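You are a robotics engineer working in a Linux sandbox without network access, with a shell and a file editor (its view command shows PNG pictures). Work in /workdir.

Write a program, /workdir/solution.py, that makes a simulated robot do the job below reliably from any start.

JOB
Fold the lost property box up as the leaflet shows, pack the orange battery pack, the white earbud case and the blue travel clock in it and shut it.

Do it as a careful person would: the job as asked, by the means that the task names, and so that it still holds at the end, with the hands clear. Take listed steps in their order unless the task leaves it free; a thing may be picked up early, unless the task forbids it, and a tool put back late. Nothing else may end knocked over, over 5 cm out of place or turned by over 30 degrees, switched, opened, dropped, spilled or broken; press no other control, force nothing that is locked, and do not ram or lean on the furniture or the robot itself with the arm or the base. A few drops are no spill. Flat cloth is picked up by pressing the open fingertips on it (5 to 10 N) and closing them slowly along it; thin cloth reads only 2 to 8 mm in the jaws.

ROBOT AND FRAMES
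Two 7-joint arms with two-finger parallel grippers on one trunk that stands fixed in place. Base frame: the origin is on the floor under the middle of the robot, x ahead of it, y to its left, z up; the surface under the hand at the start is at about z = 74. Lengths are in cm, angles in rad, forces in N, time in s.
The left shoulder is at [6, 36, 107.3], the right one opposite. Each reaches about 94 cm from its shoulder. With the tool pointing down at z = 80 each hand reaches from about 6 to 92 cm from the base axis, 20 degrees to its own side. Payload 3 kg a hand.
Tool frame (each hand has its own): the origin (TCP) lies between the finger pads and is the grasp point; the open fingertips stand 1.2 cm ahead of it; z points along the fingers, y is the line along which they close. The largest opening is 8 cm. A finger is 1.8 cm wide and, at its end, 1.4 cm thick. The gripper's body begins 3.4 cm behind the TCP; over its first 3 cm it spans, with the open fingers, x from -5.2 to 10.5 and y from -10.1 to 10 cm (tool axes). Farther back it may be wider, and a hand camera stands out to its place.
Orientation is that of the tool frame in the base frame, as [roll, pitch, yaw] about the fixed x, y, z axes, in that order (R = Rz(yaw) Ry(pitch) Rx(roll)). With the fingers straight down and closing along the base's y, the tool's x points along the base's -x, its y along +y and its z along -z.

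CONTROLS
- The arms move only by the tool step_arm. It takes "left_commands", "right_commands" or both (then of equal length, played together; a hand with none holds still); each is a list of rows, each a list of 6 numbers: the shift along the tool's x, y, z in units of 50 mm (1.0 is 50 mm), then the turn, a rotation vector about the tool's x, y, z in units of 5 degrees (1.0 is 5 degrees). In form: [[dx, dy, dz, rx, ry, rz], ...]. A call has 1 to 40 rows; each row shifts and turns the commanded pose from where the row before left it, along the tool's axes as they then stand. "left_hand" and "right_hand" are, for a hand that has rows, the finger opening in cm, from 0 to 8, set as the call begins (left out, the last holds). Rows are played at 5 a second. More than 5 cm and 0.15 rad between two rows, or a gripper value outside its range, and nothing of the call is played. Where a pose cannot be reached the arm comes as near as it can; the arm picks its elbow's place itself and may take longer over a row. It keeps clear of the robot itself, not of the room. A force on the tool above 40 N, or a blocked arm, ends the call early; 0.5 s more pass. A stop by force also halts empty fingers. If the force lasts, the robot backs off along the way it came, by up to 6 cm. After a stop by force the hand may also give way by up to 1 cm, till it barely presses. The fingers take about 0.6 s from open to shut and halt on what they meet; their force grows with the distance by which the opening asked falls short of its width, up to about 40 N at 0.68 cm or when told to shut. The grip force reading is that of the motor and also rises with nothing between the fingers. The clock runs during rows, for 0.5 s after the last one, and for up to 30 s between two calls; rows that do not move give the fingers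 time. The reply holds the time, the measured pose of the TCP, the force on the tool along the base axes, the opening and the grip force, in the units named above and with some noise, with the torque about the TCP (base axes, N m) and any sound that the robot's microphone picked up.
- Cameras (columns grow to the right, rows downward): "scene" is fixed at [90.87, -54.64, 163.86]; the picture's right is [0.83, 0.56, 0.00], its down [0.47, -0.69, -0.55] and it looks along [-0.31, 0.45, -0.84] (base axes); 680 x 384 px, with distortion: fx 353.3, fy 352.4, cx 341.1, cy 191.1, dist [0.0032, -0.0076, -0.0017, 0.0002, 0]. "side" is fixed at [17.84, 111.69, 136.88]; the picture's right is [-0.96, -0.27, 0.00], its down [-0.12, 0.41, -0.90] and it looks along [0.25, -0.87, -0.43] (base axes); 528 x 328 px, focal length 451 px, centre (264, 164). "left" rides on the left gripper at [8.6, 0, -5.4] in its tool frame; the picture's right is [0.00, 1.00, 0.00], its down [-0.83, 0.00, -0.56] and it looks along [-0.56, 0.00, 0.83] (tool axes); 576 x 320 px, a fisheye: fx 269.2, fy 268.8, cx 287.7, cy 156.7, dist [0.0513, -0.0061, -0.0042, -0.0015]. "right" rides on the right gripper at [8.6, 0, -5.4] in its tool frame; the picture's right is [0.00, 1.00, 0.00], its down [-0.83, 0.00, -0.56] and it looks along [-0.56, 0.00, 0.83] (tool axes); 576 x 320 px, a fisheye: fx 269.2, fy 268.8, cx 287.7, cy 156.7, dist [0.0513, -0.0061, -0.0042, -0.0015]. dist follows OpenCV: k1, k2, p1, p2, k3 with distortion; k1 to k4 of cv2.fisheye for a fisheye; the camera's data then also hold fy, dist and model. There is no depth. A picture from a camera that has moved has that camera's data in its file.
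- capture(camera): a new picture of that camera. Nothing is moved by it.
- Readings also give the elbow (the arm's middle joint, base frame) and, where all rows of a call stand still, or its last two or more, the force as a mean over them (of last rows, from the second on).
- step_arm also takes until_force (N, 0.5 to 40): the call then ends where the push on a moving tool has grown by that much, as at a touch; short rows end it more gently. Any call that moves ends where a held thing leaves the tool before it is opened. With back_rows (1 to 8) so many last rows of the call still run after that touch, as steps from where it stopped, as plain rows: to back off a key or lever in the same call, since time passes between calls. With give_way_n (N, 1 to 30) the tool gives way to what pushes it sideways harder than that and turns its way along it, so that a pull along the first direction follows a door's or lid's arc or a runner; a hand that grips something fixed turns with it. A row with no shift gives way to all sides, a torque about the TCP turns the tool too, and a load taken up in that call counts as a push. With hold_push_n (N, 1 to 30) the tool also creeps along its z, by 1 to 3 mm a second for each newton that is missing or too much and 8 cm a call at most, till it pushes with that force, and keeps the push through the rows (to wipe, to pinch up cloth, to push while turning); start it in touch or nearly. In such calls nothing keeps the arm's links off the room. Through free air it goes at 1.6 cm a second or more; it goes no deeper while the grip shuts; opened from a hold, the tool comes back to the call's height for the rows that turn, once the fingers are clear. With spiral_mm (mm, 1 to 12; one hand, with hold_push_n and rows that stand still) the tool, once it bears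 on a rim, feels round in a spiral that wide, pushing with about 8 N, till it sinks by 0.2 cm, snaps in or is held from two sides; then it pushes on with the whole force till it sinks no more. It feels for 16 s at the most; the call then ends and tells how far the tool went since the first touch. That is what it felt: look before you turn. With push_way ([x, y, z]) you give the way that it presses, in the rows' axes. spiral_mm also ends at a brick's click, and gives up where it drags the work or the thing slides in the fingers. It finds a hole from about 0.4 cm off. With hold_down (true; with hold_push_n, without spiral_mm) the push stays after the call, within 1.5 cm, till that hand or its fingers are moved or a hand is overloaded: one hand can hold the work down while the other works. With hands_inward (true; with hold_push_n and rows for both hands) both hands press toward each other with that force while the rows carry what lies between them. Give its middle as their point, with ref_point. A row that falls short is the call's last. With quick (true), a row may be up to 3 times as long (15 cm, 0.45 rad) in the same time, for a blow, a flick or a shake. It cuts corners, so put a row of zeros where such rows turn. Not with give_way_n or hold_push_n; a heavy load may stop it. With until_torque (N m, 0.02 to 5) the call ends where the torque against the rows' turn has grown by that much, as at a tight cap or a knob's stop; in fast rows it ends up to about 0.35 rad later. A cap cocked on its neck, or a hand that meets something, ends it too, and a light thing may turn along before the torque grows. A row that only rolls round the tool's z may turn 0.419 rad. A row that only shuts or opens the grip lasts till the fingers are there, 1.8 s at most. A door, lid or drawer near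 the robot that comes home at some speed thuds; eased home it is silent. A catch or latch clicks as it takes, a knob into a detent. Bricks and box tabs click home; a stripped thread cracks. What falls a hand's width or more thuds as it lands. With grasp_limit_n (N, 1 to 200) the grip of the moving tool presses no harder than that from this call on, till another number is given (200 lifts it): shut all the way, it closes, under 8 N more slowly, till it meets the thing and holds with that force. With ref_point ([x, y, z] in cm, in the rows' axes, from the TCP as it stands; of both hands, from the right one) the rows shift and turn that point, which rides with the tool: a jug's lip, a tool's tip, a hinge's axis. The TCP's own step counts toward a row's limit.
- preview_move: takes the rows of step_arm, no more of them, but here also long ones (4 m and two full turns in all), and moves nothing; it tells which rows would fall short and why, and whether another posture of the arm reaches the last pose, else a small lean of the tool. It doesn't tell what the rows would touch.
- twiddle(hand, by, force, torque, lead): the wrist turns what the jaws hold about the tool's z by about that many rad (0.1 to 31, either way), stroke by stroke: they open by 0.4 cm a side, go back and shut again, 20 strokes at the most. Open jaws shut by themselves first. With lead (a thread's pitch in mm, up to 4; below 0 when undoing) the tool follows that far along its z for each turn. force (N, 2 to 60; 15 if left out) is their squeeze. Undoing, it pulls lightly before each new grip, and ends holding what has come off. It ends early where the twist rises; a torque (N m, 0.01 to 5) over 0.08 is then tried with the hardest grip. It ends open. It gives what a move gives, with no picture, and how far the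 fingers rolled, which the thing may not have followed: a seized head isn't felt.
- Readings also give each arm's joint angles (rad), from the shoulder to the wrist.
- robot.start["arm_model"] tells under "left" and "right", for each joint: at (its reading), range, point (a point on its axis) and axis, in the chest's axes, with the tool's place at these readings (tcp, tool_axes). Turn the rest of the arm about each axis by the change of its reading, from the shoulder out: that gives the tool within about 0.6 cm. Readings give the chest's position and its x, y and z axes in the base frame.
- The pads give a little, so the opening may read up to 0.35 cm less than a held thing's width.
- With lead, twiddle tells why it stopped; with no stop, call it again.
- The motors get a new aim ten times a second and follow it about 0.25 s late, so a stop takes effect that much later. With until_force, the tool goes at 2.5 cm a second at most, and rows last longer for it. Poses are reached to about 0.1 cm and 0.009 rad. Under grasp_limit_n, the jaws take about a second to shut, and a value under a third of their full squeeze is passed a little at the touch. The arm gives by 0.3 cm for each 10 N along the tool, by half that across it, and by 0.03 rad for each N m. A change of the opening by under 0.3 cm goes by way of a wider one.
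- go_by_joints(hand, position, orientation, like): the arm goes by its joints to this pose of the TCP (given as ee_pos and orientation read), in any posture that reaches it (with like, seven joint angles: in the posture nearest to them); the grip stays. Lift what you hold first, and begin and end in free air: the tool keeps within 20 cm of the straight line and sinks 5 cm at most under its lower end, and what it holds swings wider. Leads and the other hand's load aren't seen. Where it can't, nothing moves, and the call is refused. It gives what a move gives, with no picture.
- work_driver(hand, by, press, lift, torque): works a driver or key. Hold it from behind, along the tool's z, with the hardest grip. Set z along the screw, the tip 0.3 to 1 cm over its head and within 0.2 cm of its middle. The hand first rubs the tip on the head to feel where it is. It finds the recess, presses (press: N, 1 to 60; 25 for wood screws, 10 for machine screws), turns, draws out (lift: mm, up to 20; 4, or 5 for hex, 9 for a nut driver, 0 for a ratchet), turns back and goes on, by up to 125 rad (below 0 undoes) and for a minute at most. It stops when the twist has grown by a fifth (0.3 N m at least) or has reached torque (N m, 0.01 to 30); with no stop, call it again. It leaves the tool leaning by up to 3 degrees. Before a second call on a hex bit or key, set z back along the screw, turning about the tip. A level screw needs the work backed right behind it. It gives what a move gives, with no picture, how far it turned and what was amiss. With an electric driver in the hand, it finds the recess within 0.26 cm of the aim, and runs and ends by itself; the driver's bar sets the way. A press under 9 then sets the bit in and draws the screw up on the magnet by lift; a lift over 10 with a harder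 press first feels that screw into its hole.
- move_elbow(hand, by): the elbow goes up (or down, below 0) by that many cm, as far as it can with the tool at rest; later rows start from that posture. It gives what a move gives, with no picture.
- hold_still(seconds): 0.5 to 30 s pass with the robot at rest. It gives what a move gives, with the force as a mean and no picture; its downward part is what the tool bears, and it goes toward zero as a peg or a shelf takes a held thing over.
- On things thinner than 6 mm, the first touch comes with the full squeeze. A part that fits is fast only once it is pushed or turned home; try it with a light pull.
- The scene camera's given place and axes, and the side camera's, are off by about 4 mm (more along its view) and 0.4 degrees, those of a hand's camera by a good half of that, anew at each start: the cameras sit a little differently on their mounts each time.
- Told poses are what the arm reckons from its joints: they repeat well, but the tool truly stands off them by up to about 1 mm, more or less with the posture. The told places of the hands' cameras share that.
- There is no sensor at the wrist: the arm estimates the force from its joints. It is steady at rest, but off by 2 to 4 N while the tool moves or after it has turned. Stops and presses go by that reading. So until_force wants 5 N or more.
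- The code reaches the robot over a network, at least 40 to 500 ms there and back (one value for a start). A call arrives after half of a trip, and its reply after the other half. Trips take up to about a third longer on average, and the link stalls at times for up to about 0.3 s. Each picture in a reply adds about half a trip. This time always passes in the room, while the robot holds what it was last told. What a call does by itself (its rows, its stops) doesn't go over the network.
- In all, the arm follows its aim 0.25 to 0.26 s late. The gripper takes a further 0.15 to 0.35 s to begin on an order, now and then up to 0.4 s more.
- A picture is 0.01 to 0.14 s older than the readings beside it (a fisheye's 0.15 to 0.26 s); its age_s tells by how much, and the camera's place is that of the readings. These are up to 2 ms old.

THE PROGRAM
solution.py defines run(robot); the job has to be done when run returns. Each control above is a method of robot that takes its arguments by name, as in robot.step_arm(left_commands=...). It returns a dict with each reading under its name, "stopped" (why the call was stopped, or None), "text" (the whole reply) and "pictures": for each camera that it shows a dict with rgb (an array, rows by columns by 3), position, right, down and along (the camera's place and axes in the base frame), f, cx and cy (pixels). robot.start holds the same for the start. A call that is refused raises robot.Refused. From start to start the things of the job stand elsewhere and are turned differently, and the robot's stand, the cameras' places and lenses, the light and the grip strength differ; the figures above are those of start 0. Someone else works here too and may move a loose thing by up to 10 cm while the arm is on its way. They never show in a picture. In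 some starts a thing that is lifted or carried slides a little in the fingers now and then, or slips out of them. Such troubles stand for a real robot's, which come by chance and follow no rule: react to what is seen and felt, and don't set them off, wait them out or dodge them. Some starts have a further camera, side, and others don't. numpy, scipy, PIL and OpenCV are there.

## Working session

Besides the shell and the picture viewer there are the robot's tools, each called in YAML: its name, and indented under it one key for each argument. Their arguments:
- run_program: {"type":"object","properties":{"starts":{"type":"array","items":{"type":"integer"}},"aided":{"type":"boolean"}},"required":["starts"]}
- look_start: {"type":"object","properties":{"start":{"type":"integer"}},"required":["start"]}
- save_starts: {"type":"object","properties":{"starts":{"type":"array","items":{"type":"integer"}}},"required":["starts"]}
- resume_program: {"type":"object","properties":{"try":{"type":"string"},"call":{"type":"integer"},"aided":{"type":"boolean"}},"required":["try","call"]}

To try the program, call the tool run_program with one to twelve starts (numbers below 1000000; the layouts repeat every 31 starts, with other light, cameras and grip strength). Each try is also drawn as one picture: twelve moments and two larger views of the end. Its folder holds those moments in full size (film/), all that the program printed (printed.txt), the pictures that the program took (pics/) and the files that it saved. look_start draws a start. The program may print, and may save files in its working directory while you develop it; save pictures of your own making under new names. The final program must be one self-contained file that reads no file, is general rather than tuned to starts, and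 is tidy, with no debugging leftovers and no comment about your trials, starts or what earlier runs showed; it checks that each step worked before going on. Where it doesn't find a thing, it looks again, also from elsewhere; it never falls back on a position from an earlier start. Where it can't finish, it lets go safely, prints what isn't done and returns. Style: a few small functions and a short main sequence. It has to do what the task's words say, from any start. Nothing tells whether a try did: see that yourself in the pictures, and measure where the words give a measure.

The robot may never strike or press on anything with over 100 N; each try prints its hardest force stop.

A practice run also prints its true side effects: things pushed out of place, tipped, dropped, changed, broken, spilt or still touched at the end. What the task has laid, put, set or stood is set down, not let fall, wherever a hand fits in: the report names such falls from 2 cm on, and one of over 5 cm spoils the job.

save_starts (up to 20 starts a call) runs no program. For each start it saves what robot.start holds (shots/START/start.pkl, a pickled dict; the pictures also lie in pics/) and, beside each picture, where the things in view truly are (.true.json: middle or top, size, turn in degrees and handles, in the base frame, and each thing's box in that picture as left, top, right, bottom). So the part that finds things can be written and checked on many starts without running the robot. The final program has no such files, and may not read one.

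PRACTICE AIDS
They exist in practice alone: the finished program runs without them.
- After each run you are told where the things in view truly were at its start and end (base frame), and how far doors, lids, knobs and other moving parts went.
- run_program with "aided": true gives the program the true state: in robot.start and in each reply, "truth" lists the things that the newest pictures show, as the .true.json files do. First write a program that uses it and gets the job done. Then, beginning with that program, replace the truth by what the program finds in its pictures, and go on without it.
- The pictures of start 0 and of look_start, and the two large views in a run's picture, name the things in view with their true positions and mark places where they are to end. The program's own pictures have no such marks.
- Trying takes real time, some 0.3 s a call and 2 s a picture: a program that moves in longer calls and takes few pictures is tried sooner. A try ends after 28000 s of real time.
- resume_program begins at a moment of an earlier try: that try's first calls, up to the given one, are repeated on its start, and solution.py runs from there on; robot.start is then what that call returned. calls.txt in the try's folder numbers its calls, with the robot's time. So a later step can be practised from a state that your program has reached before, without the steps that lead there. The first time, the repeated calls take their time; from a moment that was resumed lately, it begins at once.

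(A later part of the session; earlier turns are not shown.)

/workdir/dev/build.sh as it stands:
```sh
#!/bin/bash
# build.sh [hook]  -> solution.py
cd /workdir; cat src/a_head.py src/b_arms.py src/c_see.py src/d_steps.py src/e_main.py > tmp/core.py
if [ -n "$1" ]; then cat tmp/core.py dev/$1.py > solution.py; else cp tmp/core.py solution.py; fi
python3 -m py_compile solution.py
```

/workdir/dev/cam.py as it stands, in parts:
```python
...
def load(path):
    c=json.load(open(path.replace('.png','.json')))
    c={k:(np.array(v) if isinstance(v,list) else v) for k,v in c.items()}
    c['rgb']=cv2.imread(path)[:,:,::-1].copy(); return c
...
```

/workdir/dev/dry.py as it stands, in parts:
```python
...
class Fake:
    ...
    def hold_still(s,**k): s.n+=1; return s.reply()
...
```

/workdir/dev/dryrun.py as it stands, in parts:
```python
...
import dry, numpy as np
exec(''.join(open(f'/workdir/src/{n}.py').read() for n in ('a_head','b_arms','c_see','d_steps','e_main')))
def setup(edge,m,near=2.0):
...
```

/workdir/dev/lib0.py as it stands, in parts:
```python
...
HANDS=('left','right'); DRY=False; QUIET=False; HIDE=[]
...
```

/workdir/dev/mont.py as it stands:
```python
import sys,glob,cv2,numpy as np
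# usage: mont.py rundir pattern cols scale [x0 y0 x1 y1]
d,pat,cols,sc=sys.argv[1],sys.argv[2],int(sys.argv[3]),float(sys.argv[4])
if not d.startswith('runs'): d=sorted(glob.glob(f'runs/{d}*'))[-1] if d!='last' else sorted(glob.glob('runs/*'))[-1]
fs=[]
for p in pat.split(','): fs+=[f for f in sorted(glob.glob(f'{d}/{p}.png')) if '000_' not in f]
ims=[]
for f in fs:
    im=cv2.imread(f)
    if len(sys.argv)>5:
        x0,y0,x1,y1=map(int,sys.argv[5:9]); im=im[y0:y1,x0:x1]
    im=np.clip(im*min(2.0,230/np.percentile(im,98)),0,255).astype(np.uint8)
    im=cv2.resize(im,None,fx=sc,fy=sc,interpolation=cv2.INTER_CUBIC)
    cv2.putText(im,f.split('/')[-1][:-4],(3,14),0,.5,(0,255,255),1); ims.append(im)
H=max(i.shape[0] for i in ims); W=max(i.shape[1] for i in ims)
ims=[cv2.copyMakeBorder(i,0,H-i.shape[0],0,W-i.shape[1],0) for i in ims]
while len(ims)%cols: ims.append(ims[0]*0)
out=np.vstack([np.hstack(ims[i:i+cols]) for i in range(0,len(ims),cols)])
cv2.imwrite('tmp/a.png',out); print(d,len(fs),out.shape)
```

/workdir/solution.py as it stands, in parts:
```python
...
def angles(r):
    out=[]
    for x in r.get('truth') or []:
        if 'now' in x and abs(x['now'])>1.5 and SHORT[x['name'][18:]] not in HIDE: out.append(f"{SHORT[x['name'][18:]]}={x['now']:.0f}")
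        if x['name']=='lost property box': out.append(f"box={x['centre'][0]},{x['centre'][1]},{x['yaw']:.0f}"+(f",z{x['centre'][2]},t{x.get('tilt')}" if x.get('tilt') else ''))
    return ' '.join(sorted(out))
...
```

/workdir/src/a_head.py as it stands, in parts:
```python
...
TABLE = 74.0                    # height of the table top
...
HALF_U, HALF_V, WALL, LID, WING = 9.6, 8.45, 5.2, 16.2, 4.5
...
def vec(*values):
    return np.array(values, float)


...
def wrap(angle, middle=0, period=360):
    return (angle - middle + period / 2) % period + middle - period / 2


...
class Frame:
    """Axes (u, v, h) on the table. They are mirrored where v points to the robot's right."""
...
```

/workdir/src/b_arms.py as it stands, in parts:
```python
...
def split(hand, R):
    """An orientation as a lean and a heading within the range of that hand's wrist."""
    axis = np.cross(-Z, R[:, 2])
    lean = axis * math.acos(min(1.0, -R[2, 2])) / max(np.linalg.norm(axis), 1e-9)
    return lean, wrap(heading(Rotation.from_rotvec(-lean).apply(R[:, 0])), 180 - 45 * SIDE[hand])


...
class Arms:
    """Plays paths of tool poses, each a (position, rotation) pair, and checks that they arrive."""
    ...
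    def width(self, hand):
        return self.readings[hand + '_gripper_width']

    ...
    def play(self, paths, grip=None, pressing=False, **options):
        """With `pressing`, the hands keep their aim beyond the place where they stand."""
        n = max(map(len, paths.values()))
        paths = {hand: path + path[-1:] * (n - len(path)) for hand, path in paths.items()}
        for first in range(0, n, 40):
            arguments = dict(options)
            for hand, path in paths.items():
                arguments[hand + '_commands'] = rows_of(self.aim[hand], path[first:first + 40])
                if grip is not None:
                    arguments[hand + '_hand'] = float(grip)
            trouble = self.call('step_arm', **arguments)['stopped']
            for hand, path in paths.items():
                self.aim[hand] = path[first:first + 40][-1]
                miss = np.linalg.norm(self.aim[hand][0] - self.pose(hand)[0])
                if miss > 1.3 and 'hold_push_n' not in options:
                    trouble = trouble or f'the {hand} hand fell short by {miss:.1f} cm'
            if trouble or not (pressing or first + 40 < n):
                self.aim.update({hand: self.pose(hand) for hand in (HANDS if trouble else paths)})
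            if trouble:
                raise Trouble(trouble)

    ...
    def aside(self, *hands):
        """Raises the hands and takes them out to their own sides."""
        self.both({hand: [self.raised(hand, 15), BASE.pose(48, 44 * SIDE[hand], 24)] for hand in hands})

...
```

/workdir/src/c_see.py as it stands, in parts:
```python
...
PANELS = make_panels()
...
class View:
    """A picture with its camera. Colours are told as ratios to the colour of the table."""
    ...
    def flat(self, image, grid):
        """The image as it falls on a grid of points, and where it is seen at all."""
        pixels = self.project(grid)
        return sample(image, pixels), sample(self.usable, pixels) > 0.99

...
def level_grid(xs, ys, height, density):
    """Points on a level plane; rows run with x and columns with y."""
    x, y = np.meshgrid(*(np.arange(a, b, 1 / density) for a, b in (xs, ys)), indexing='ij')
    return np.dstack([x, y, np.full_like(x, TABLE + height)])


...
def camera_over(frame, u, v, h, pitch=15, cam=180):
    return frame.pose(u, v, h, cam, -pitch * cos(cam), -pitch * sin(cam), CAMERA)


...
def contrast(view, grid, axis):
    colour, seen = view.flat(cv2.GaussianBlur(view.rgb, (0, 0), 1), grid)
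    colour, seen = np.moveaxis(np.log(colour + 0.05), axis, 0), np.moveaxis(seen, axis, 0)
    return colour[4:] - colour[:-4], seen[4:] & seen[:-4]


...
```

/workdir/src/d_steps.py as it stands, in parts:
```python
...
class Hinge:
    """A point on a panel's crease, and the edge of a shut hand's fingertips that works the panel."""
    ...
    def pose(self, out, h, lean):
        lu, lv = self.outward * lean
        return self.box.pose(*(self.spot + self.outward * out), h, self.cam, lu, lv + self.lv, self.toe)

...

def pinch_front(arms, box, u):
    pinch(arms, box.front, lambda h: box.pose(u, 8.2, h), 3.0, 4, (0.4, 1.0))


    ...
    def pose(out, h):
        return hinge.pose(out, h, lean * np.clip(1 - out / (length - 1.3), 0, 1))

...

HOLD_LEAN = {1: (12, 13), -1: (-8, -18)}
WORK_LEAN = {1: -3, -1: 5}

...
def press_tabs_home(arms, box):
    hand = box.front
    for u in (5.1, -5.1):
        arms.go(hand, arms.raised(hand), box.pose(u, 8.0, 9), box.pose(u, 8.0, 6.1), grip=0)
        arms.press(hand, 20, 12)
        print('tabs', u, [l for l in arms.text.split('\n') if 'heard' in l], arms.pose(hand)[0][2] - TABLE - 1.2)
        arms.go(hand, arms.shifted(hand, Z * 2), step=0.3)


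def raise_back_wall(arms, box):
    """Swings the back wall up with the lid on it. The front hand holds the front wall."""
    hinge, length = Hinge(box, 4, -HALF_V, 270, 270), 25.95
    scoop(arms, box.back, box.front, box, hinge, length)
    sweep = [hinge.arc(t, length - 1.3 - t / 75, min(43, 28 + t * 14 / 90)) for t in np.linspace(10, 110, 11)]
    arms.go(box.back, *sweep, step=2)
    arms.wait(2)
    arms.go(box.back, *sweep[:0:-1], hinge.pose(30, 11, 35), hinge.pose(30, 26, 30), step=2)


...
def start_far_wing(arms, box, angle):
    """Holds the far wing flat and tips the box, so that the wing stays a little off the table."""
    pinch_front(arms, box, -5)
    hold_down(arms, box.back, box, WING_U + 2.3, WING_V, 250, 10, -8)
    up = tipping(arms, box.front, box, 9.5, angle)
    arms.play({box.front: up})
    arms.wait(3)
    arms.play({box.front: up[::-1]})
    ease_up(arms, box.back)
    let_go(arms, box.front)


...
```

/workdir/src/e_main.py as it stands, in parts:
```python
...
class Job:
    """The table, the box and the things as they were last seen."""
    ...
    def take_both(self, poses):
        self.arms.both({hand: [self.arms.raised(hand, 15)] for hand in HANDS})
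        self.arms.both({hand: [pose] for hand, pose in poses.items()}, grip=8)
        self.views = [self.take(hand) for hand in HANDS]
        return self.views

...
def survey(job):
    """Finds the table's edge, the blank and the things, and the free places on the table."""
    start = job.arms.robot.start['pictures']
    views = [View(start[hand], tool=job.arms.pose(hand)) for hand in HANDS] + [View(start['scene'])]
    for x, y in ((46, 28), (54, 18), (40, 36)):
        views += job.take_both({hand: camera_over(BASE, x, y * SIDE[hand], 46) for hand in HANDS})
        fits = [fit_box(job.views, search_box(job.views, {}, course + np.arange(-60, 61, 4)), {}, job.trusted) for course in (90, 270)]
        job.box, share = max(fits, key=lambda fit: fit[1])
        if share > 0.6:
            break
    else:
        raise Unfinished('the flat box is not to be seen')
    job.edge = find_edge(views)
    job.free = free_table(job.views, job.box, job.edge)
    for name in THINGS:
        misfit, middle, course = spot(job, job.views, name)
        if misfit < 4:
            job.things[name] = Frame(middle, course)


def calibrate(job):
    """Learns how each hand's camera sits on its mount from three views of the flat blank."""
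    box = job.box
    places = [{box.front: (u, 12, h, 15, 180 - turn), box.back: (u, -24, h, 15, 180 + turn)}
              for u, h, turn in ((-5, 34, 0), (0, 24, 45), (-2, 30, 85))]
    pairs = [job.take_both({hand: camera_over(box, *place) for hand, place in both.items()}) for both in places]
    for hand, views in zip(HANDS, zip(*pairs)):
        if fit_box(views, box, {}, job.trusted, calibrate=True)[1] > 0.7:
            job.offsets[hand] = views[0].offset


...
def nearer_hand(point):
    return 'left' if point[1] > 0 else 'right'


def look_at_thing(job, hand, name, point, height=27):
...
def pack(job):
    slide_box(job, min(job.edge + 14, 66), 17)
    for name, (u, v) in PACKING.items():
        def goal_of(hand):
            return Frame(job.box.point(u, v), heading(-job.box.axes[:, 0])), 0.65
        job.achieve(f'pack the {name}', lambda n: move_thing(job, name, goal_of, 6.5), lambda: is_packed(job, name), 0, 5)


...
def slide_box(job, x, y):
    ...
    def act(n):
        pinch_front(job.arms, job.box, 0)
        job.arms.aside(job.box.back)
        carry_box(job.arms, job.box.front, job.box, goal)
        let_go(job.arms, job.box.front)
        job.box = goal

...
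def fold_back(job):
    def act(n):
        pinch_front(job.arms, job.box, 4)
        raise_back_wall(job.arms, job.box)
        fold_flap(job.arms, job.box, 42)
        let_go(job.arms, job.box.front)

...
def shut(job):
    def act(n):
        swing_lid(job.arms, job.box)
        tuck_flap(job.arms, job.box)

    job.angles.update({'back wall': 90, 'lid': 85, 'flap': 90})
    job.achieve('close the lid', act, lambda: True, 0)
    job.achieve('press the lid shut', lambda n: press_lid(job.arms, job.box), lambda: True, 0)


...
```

```bash
cd /workdir; python3 - <<'E'
p='src/e_main.py'; s=open(p).read()
s=s.replace("box.front: (u, 12, h, 15, 180 - turn), box.back: (u, -24, h, 15, 180 + turn)","box.front: (u, 12 + turn / 12, h, 15, 180 - turn), box.back: (u, -24 - turn / 12, h, 15, 180 + turn)")
s=s.replace("slide_box(job, min(job.edge + 14, 66), 17)\n    for name","slide_box(job, job.edge + 11, 2)\n    for name")
s=s.replace("    job.angles.update({'back wall': 90, 'lid': 85","    slide_box(job, min(job.edge + 14, 66), 17)\n    job.angles.update({'back wall': 90, 'lid': 85")
s=s.replace("""        pinch_front(job.arms, job.box, 0)
        job.arms.aside(job.box.back)
""","""        job.arms.aside(job.box.back)
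        pinch_front(job.arms, job.box)
""").replace("pinch_front(job.arms, job.box, 4)","pinch_front(job.arms, job.box)")
open(p,'w').write(s)
p='src/d_steps.py'; s=open(p).read()
s=s.replace("def pinch_front(arms, box, u):","def pinch_front(arms, box):").replace("box.pose(u, 8.2, h), 3.0","box.pose(-5, 8.2, h), 3.0").replace("pinch_front(arms, box, -5)","pinch_front(arms, box)")
s=s.replace("Hinge(box, 4, -HALF_V, 270, 270)","Hinge(box, 5, -HALF_V, 270, 270)")
s=s.replace("HOLD_LEAN = {1: (12, 13), -1: (-8, -18)}","HOLD_LEAN = {1: (12, 13), -1: (-12, -13)}").replace("WORK_LEAN = {1: -3, -1: 5}","WORK_LEAN = {1: -3, -1: 3}")
s=s.replace("""        print('tabs', u, [l for l in arms.text.split('\\n') if 'heard' in l], arms.pose(hand)[0][2] - TABLE - 1.2)\n""","")
open(p,'w').write(s)
E
cat > dev/hook.py <<'E'


# ======================= development hook =======================
import pickle, traceback, base64, time, atexit
np.set_printoptions(precision=2, suppress=True, linewidth=200)
SUBST = SUBST_FLAG
RESUME = RESUME_DATA
LOG, SHOTS, TRUTH, COUNT = [], [], {}, [RESUME[0] if RESUME else 0]
_call, _take, _look, _angle, _locate, _packed = Arms.call, Job.take, Job.look, Job.angle, locate, is_packed
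def where():
    skip = ('call', 'hcall', 'play', 'go', 'both', 'grip', 'press', '<lambda>', '<module>', 'where', 'achieve', 'run', 'hrun', 'htake', 'hlook', 'take', 'wait', '<listcomp>', 'hlocate', 'take_both')
    return '/'.join(f.name for f in traceback.extract_stack() if 'solution' in f.filename and f.name not in skip)
def hcall(self, name, **a):
    COUNT[0] += 1
    r = _call(self, name, **a)
    LOG.append((COUNT[0], where(), name, a, {k: v for k, v in r.items() if k not in ('pictures', 'text')}))
    TRUTH.update({x['name']: x for x in r.get('truth') or []})
    extra = [l for l in r['text'].split('\n') if l and not l.startswith(('time', 'left_', 'right_', 'chest', 'left joints allow', 'right joints allow')) and 'stops so far' not in l and 'as much as was asked' not in l]
    if extra and name != 'capture':
        print(f'  !![{COUNT[0]}] {where()}:', ' | '.join(extra)[:200])
    return r
Arms.call = hcall
def htake(self, hand):
    TRUTH_BEFORE = None
    v = _take(self, hand)
    SHOTS.append(dict(n=COUNT[0], tag=where(), hand=hand, picture=v.data, tool=self.arms.pose(hand), opening=self.arms.width(hand), offset=self.offsets[hand].copy(),
                      truth=dict(TRUTH), angles=dict(self.angles), trusted=list(self.trusted), edge=self.edge, box=self.box and (self.box.origin, self.box.course)))
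    return v
Job.take = htake
def true_box():
    b = TRUTH.get('lost property box')
    return b and Frame(b['centre'], b['yaw'] - 90)
def true_angles(box):
    near, far = ('right', 'left')[::box.mirror]
    out = {}
    for name in PANELS:
        t = TRUTH.get('lost property box ' + name.replace('near', near).replace('far', far).replace('flap', 'lid flap').replace('wing', 'lid wing'))
        if t: out[name] = t['now']
    return out
def short(n): return ''.join(w[0] for w in n.split()).upper() if ' ' in n else n
LASTA = {}
def hlook(self, middle=-5):
    _look(self, middle)
    t = true_box()
    if t:
        A = true_angles(t); ch = {n: a for n, a in A.items() if abs(a - LASTA.get(n, 0)) > 2}; LASTA.update(ch)
        d = (self.box.origin - t.origin) @ t.axes
        print(f'[{COUNT[0]}] {where()} box={t.origin[:2]},{wrap(t.course):.0f} err={d[:2]},{wrap(self.box.course - t.course):.1f}', *[f'{short(n)}={a:.0f}' for n, a in ch.items()])
        if SUBST and not self.box.near(t, 0.3, 1.5): self.box = t
        if SUBST: self.angles.update(A)
    else:
        print(f'[{COUNT[0]}] {where()} box={self.box.origin[:2]},{wrap(self.box.course):.1f}')
Job.look = hlook
def hangle(self, name, *a):
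    got = _angle(self, name, *a)
    t = true_box()
    if not t: print(f'   {name}: {got}'); return got
    true = true_angles(t).get(name, got)
    if abs(got - true) > 3: print(f'   {name}: seen {got} true {true}')
    if SUBST: self.angles[name] = got = true
    return got
Job.angle = hangle
def hlocate(job, name):
    hand = _locate(job, name); t = TRUTH.get(name); f = job.things[name]
    print(f'[{COUNT[0]}] {name[:5]} at {f.origin[:2]},{f.course:.0f}', *([f"err={f.origin[:2] - t['centre'][:2]},{wrap(f.course - t['yaw'], 0, 90):.0f}"] if t else []))
    return hand
locate = hlocate
def hpacked(job, name):
    got = _packed(job, name); t = TRUTH.get(name)
    if t:
        p = (vec(*t['centre']) - job.box.origin) @ job.box.axes; true = bool(np.all(abs(p[:2]) < 8) and p[2] < 4)
        print(f'   {name[:5]} packed: seen {got} true {true} {p}')
        if SUBST: return true
    return got
is_packed = hpacked
_run = run
def run(robot):
    global STEPS
    def wrapped(n, step):
        def hrun(job):
            if RESUME and n < RESUME[1]: return
            if RESUME and n == RESUME[1]:
                job.__dict__.update(pickle.loads(base64.b64decode(RESUME[2])))
                job.box = Frame(*job.box); job.things = {k: Frame(*v) for k, v in job.things.items()}
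            state = {k: v for k, v in job.__dict__.items() if k not in ('arms', 'views')}
            if job.box:
                state.update(box=(job.box.origin, job.box.course), things={k: (v.origin, v.course) for k, v in job.things.items()})
                pickle.dump((COUNT[0], n, state), open(f'state_{n}.pkl', 'wb'))
            if n >= STOP_AT: raise SystemExit
            step(job)
            if n == 0: print('edge', job.edge, 'box', job.box.origin[:2], round(job.box.course), {k[:5]: v.origin[:2] for k, v in job.things.items()})
        return hrun
    STEPS = [(what, wrapped(n, step)) for n, (what, step) in enumerate(STEPS)]
    if 'left_ee_pos' not in robot.start:
        robot.start = robot.hold_still(seconds=0.5); COUNT[0] += 1
    TRUTH.update({x['name']: x for x in robot.start.get('truth') or []})
    try:
        _run(robot)
    except SystemExit:
        pass
    finally:
        pickle.dump((LOG, SHOTS), open('log.pkl', 'wb'))
E
cat > dev/mk.py <<'E'
"""mk.py [subst=1] [stop=99] [resume=RUN:STEP] [final=1] -> solution.py"""
import sys,glob,pickle,base64,py_compile,numpy as np
o=dict(a.split('=') for a in sys.argv[1:])
core=''.join(open(f'/workdir/src/{n}.py').read() for n in ('a_head','b_arms','c_see','d_steps','e_main'))
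if 'final' not in o:
    res=None
    if 'resume' in o:
        r,st=o['resume'].split(':'); d=glob.glob(f'/workdir/runs/{r}*')[0]
        n,k,state=pickle.load(open(f'{d}/state_{st}.pkl','rb'))
        if int(st)>1: state['free']=None
        res=(n,k,base64.b64encode(pickle.dumps(state)).decode()); print('resume',d,'call',n)
    core+=open('/workdir/dev/hook.py').read().replace('SUBST_FLAG',o.get('subst','0')).replace('RESUME_DATA',repr(res)).replace('STOP_AT',o.get('stop','99'))
open('/workdir/solution.py','w').write(core); py_compile.compile('/workdir/solution.py',doraise=True)
E
rm dev/build.sh; python3 dev/mk.py subst=1
```

```text
(no output)
```

run_program:
  starts: [0]
  aided: true

```text
start 0: the program ran to its end; ended at 89 s after 72 calls; force stops 0; side effects: none; picture: runs/032_start0/film.png
truly, at the start (base frame, cm): lost property box middle [49.7, 7.9, 74.1], turned -168.0 degrees; orange battery pack middle [46.3, -35.9, 75.0], turned 118.0 degrees; lost property box inside top [49.7, 7.7, 74.2], turned -168.0 degrees; white earbud case middle [62.0, -49.9, 75.1], turned -145.0 degrees; blue travel clock middle [64.1, 34.8, 74.9], turned 67.0 degrees; lost property box front wall middle [47.4, 18.7, 74.1], turned to -0.0 degrees (shut 90.0, open 0.0); lost property box wall top middle [46.8, 21.5, 74.1], turned to -0.0 degrees (shut 90.0, open 0.0); lost property box inner wall middle [46.2, 24.2, 74.1], turned to -0.0 degrees (shut 90.0, open 0.0); lost property box left front ear middle [59.3, 21.3, 74.1], turned to -0.0 degrees (shut 90.0, open 0.0); lost property box right front ear middle [35.5, 16.2, 74.1], turned to -0.0 degrees (shut 90.0, open 0.0); lost property box left side middle [61.6, 10.4, 74.1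], turned to 0.0 degrees (shut 90.0, open 0.0); lost property box right side middle [37.8, 5.3, 74.1], turned to 0.0 degrees (shut 90.0, open 0.0); lost property box lid flap middle [56.4, -23.5, 74.1], turned to 0.0 degrees (shut 90.0, open 0.0); lost property box back wall middle [52.0, -3.0, 74.1], turned to -0.0 degrees (shut 90.0, open 0.0); lost property box left back ear middle [63.9, -0.3, 74.1], turned to 0.0 degrees (shut 90.0, open 0.0); lost property box right back ear middle [40.1, -5.5, 74.1], turned to 0.0 degrees (shut 90.0, open 0.0)
truly, at the end (base frame, cm): lost property box middle [49.7, 7.9, 74.1], turned -168.0 degrees; orange battery pack middle [46.3, -35.9, 75.0], turned 118.0 degrees; lost property box inside top [49.7, 7.7, 74.2], turned -168.0 degrees; white earbud case middle [62.0, -49.9, 75.1], turned -145.0 degrees; blue travel clock middle [64.1, 34.8, 74.9], turned 67.0 degrees; masking tape middle [92.0, 45.0, 75.2], turned -90.0 degrees; lost property box lid flap middle [56.4, -23.5, 74.1], turned to 0.0 degrees (shut 90.0, open 0.0); lost property box right lid wing middle [43.3, -16.2, 74.1], turned to 0.0 degrees (shut 90.0, open 0.0); lost property box lid middle [54.3, -13.4, 74.1], turned to 0.0 degrees (shut 90.0, open 0.0); lost property box left front ear middle [59.3, 21.3, 74.1], turned to -0.0 degrees (shut 90.0, open 0.0)
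truly, parts that move: lost property box front wall turns from 90 (shut) to 0 (open) degrees: -0 at the start, -0 to -0 on the way, -0 at the end; lost property box wall top turns from 90 (shut) to 0 (open) degrees: -0 at the start, -0 to -0 on the way, -0 at the end; lost property box inner wall turns from 90 (shut) to 0 (open) degrees: -0 at the start, -0 to -0 on the way, -0 at the end; lost property box left front ear turns from 90 (shut) to 0 (open) degrees: -0 at the start, -0 to -0 on the way, -0 at the end; lost property box right front ear turns from 90 (shut) to 0 (open) degrees: -0 at the start, -0 to -0 on the way, -0 at the end; lost property box left side turns from 90 (shut) to 0 (open) degrees: 0 at the start, 0 to 0 on the way, 0 at the end; lost property box right side turns from 90 (shut) to 0 (open) degrees: 0 at the start, 0 to 0 on the way, 0 at the end; lost property box lid flap turns from 90 (shut) to 0 (open) degrees: 0 at the start, 0 to 0 on the way, 0 at the end
edge 65.0 box [49.25  7.44] 102 {'white': array([ 98.05, -38.09]), 'blue ': array([65. , 34.8])}
Stopped: the orange battery pack is not to be seen. Not done: making room, bringing the blank to the edge, the sides, the ears, the front wall, the back wall and the flap, the wings, packing, shutting the lid.
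while backing off: step_arm was refused: 8.01 is not a number from 0 to 8
while backing off: step_arm was refused: 8.01 is not a number from 0 to 8
```

```bash
cd /workdir; ls runs/032_start0 | head; python3 dev/mont.py 032 'pics/00*_left,pics/00*_right' 2 1.3
```

```text
calls.txt
film
film.png
log.pkl
pics
printed.txt
solution.py
state_1.pkl
runs/032_start0 2 (416, 1498, 3)
```

View /workdir/tmp/a.png

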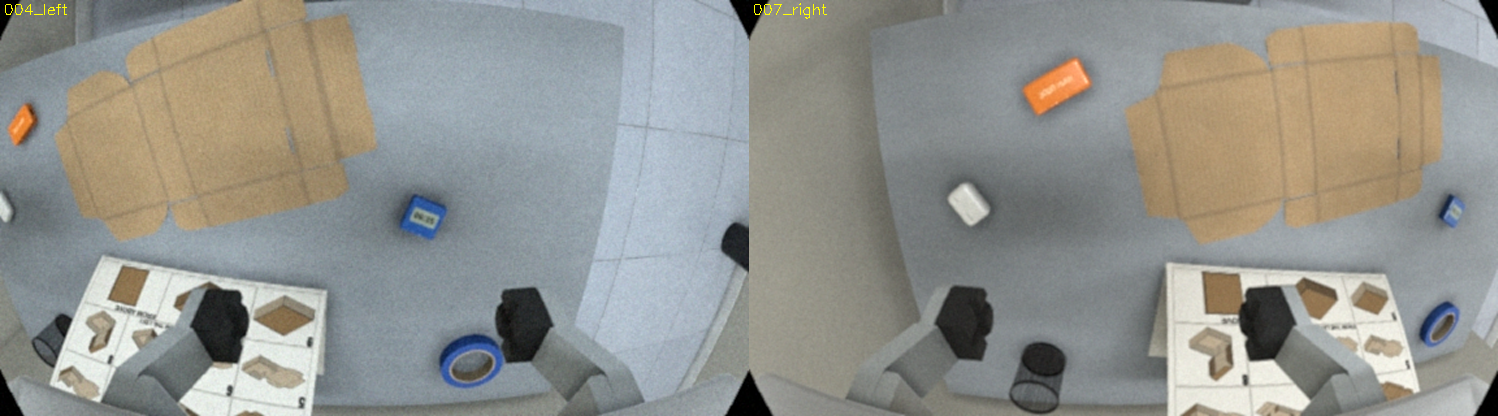

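```bash
cd /workdir; cat > tmp/t2.py <<'E'
import sys,json,glob,pickle,time
exec(''.join(open(f'src/{n}.py').read() for n in ('a_head','b_arms','c_see')))
np.set_printoptions(precision=2,suppress=True,linewidth=200)
def profile(view):
    grid=level_grid((24,66),(-45,55),0,4)
    change,seen=contrast(view,grid,0)
    card=cv2.dilate(view.flat(view.card,grid)[0],np.ones((9,5)))[2:-2]>0.5
    ok=seen&~card
    return (np.minimum(np.linalg.norm(change,axis=2),0.2)*ok).sum(1),ok.sum(1)
rows=[]
for k in range(31):
    S=pickle.load(open(f'shots/{k}/start.pkl','rb'))
    hv=[View(S['pictures'][h],tool=(vec(*S[h+'_ee_pos']),Rotation.from_euler('xyz',S[h+'_orientation']).as_matrix())) for h in HANDS]
    V=hv+[View(S['pictures']['scene'])]
    P=[profile(v) for v in V]
    tot=sum(p[0] for p in P)/(sum(p[1] for p in P)+100)
    x=24.5+np.arange(len(tot))/4
    pk=[i for i in np.argsort(-tot) if tot[i]==tot[max(0,i-6):i+7].max()][:3]
    print(k,[(x[i],round(tot[i],3)) for i in pk],np.median(tot).round(3),[x[(p[0]/(p[1]+50)).argmax()] for p in P])
E
python3 tmp/t2.py
```

```text
0 [(np.float64(35.75), np.float64(0.112)), (np.float64(31.75), np.float64(0.076)), (np.float64(27.25), np.float64(0.051))] 0.032 [np.float64(35.5), np.float64(65.0), np.float64(35.75)]
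1 [(np.float64(49.0), np.float64(0.142)), (np.float64(25.0), np.float64(0.068)), (np.float64(36.75), np.float64(0.058))] 0.043 [np.float64(50.25), np.float64(49.75), np.float64(48.75)]
2 [(np.float64(45.25), np.float64(0.162)), (np.float64(38.0), np.float64(0.087)), (np.float64(52.0), np.float64(0.086))] 0.037 [np.float64(45.25), np.float64(44.25), np.float64(45.0)]
3 [(np.float64(35.25), np.float64(0.148)), (np.float64(47.75), np.float64(0.066)), (np.float64(64.75), np.float64(0.054))] 0.03 [np.float64(34.75), np.float64(64.75), np.float64(35.5)]
4 [(np.float64(44.0), np.float64(0.111)), (np.float64(60.25), np.float64(0.073)), (np.float64(52.25), np.float64(0.072))] 0.044 [np.float64(45.25), np.float64(56.0), np.float64(44.0)]
5 [(np.float64(44.5), np.float64(0.147)), (np.float64(38.25), np.float64(0.1)), (np.float64(35.5), np.float64(0.08))] 0.04 [np.float64(45.75), np.float64(55.25), np.float64(44.75)]
6 [(np.float64(45.0), np.float64(0.157)), (np.float64(42.25), np.float64(0.098)), (np.float64(36.0), np.float64(0.083))] 0.034 [np.float64(44.75), np.float64(45.0), np.float64(45.75)]
7 [(np.float64(45.25), np.float64(0.152)), (np.float64(41.25), np.float64(0.096)), (np.float64(49.75), np.float64(0.066))] 0.038 [np.float64(45.25), np.float64(45.5), np.float64(41.25)]
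8 [(np.float64(40.25), np.float64(0.123)), (np.float64(36.5), np.float64(0.057)), (np.float64(27.0), np.float64(0.056))] 0.035 [np.float64(58.25), np.float64(40.25), np.float64(40.5)]
9 [(np.float64(45.5), np.float64(0.175)), (np.float64(49.75), np.float64(0.092)), (np.float64(36.0), np.float64(0.088))] 0.041 [np.float64(45.75), np.float64(50.25), np.float64(45.25)]
10 [(np.float64(40.0), np.float64(0.144)), (np.float64(48.25), np.float64(0.062)), (np.float64(63.5), np.float64(0.057))] 0.041 [np.float64(39.5), np.float64(40.5), np.float64(40.5)]
11 [(np.float64(45.0), np.float64(0.134)), (np.float64(40.75), np.float64(0.069)), (np.float64(33.5), np.float64(0.066))] 0.042 [np.float64(45.0), np.float64(44.25), np.float64(45.5)]
12 [(np.float64(45.0), np.float64(0.147)), (np.float64(31.75), np.float64(0.11)), (np.float64(28.75), np.float64(0.079))] 0.045 [np.float64(45.0), np.float64(54.75), np.float64(44.75)]
13 [(np.float64(45.25), np.float64(0.146)), (np.float64(55.0), np.float64(0.091)), (np.float64(28.25), np.float64(0.069))] 0.038 [np.float64(45.25), np.float64(44.5), np.float64(45.75)]
14 [(np.float64(40.25), np.float64(0.124)), (np.float64(30.5), np.float64(0.061)), (np.float64(64.75), np.float64(0.054))] 0.036 [np.float64(40.0), np.float64(39.75), np.float64(41.0)]
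15 [(np.float64(45.25), np.float64(0.161)), (np.float64(52.75), np.float64(0.061)), (np.float64(49.75), np.float64(0.043))] 0.031 [np.float64(44.5), np.float64(45.5), np.float64(45.5)]
16 [(np.float64(50.0), np.float64(0.143)), (np.float64(29.75), np.float64(0.109)), (np.float64(25.75), np.float64(0.077))] 0.05 [np.float64(49.75), np.float64(50.0), np.float64(29.75)]
17 [(np.float64(40.25), np.float64(0.131)), (np.float64(30.25), np.float64(0.084)), (np.float64(36.25), np.float64(0.077))] 0.044 [np.float64(39.5), np.float64(40.75), np.float64(40.25)]
18 [(np.float64(53.25), np.float64(0.112)), (np.float64(55.25), np.float64(0.095)), (np.float64(32.0), np.float64(0.084))] 0.032 [np.float64(55.25), np.float64(55.25), np.float64(53.0)]
19 [(np.float64(39.5), np.float64(0.129)), (np.float64(46.75), np.float64(0.073)), (np.float64(27.75), np.float64(0.049))] 0.04 [np.float64(39.5), np.float64(39.5), np.float64(38.25)]
20 [(np.float64(44.5), np.float64(0.096)), (np.float64(49.75), np.float64(0.085)), (np.float64(25.0), np.float64(0.083))] 0.053 [np.float64(49.75), np.float64(49.75), np.float64(63.75)]
21 [(np.float64(44.5), np.float64(0.141)), (np.float64(47.25), np.float64(0.07)), (np.float64(63.0), np.float64(0.066))] 0.045 [np.float64(45.0), np.float64(44.75), np.float64(44.5)]
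22 [(np.float64(40.5), np.float64(0.149)), (np.float64(37.75), np.float64(0.093)), (np.float64(28.25), np.float64(0.065))] 0.042 [np.float64(60.75), np.float64(39.5), np.float64(41.0)]
23 [(np.float64(49.5), np.float64(0.121)), (np.float64(38.5), np.float64(0.069)), (np.float64(29.0), np.float64(0.069))] 0.047 [np.float64(50.0), np.float64(49.25), np.float64(49.25)]
24 [(np.float64(40.0), np.float64(0.146)), (np.float64(33.0), np.float64(0.063)), (np.float64(65.25), np.float64(0.058))] 0.036 [np.float64(40.5), np.float64(40.0), np.float64(40.5)]
25 [(np.float64(50.0), np.float64(0.138)), (np.float64(43.25), np.float64(0.112)), (np.float64(61.25), np.float64(0.068))] 0.053 [np.float64(49.5), np.float64(64.25), np.float64(42.0)]
26 [(np.float64(45.0), np.float64(0.17)), (np.float64(41.75), np.float64(0.105)), (np.float64(38.25), np.float64(0.086))] 0.033 [np.float64(45.0), np.float64(61.5), np.float64(45.0)]
27 [(np.float64(50.0), np.float64(0.153)), (np.float64(40.25), np.float64(0.062)), (np.float64(45.0), np.float64(0.06))] 0.038 [np.float64(50.25), np.float64(50.0), np.float64(51.25)]
28 [(np.float64(40.25), np.float64(0.165)), (np.float64(35.25), np.float64(0.083)), (np.float64(53.0), np.float64(0.059))] 0.038 [np.float64(40.75), np.float64(51.5), np.float64(40.0)]
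29 [(np.float64(40.5), np.float64(0.151)), (np.float64(36.75), np.float64(0.135)), (np.float64(27.75), np.float64(0.05))] 0.029 [np.float64(56.0), np.float64(40.25), np.float64(40.5)]
30 [(np.float64(44.5), np.float64(0.13)), (np.float64(64.5), np.float64(0.06)), (np.float64(42.0), np.float64(0.047))] 0.025 [np.float64(65.0), np.float64(64.0), np.float64(44.5)]
```

```bash
cd /workdir; python3 - <<'E'
p='src/b_arms.py'; s=open(p).read()
s=s.replace("arguments[hand + '_hand'] = float(grip)","arguments[hand + '_hand'] = float(min(grip, 8))")
open(p,'w').write(s)
p='src/e_main.py'; s=open(p).read()
s=s.replace("for x, y in ((46, 28), (54, 18), (40, 36)):","for x, y in ((37, 28), (50, 18), (44, 36)):").replace("y * SIDE[hand], 46)","y * SIDE[hand], 48)")
open(p,'w').write(s)
E
python3 dev/mk.py subst=1; cat >> solution.py <<'E'
def collect(job):
    for x, y, h in ((37, 28, 48), (52, 20, 40)):
        job.take_both({hand: camera_over(BASE, x, y * SIDE[hand], h) for hand in HANDS})
    for name in THINGS:
        p = vec(*TRUTH[name]['centre'][:2], TABLE); hand = nearer_hand(p)
        job.arms.aside(*[o for o in HANDS if o != hand])
        f = look_at_thing(job, hand, name, p)
STEPS = [('c', collect)]
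import builtins
_wrapprint = print
def run(robot):
    job = Job(robot); TRUTH.update({x['name']: x for x in robot.start.get('truth') or []})
    try: collect(job)
    finally: pickle.dump((LOG, SHOTS), open('log.pkl', 'wb'))
E
```

```text
(no output)
```

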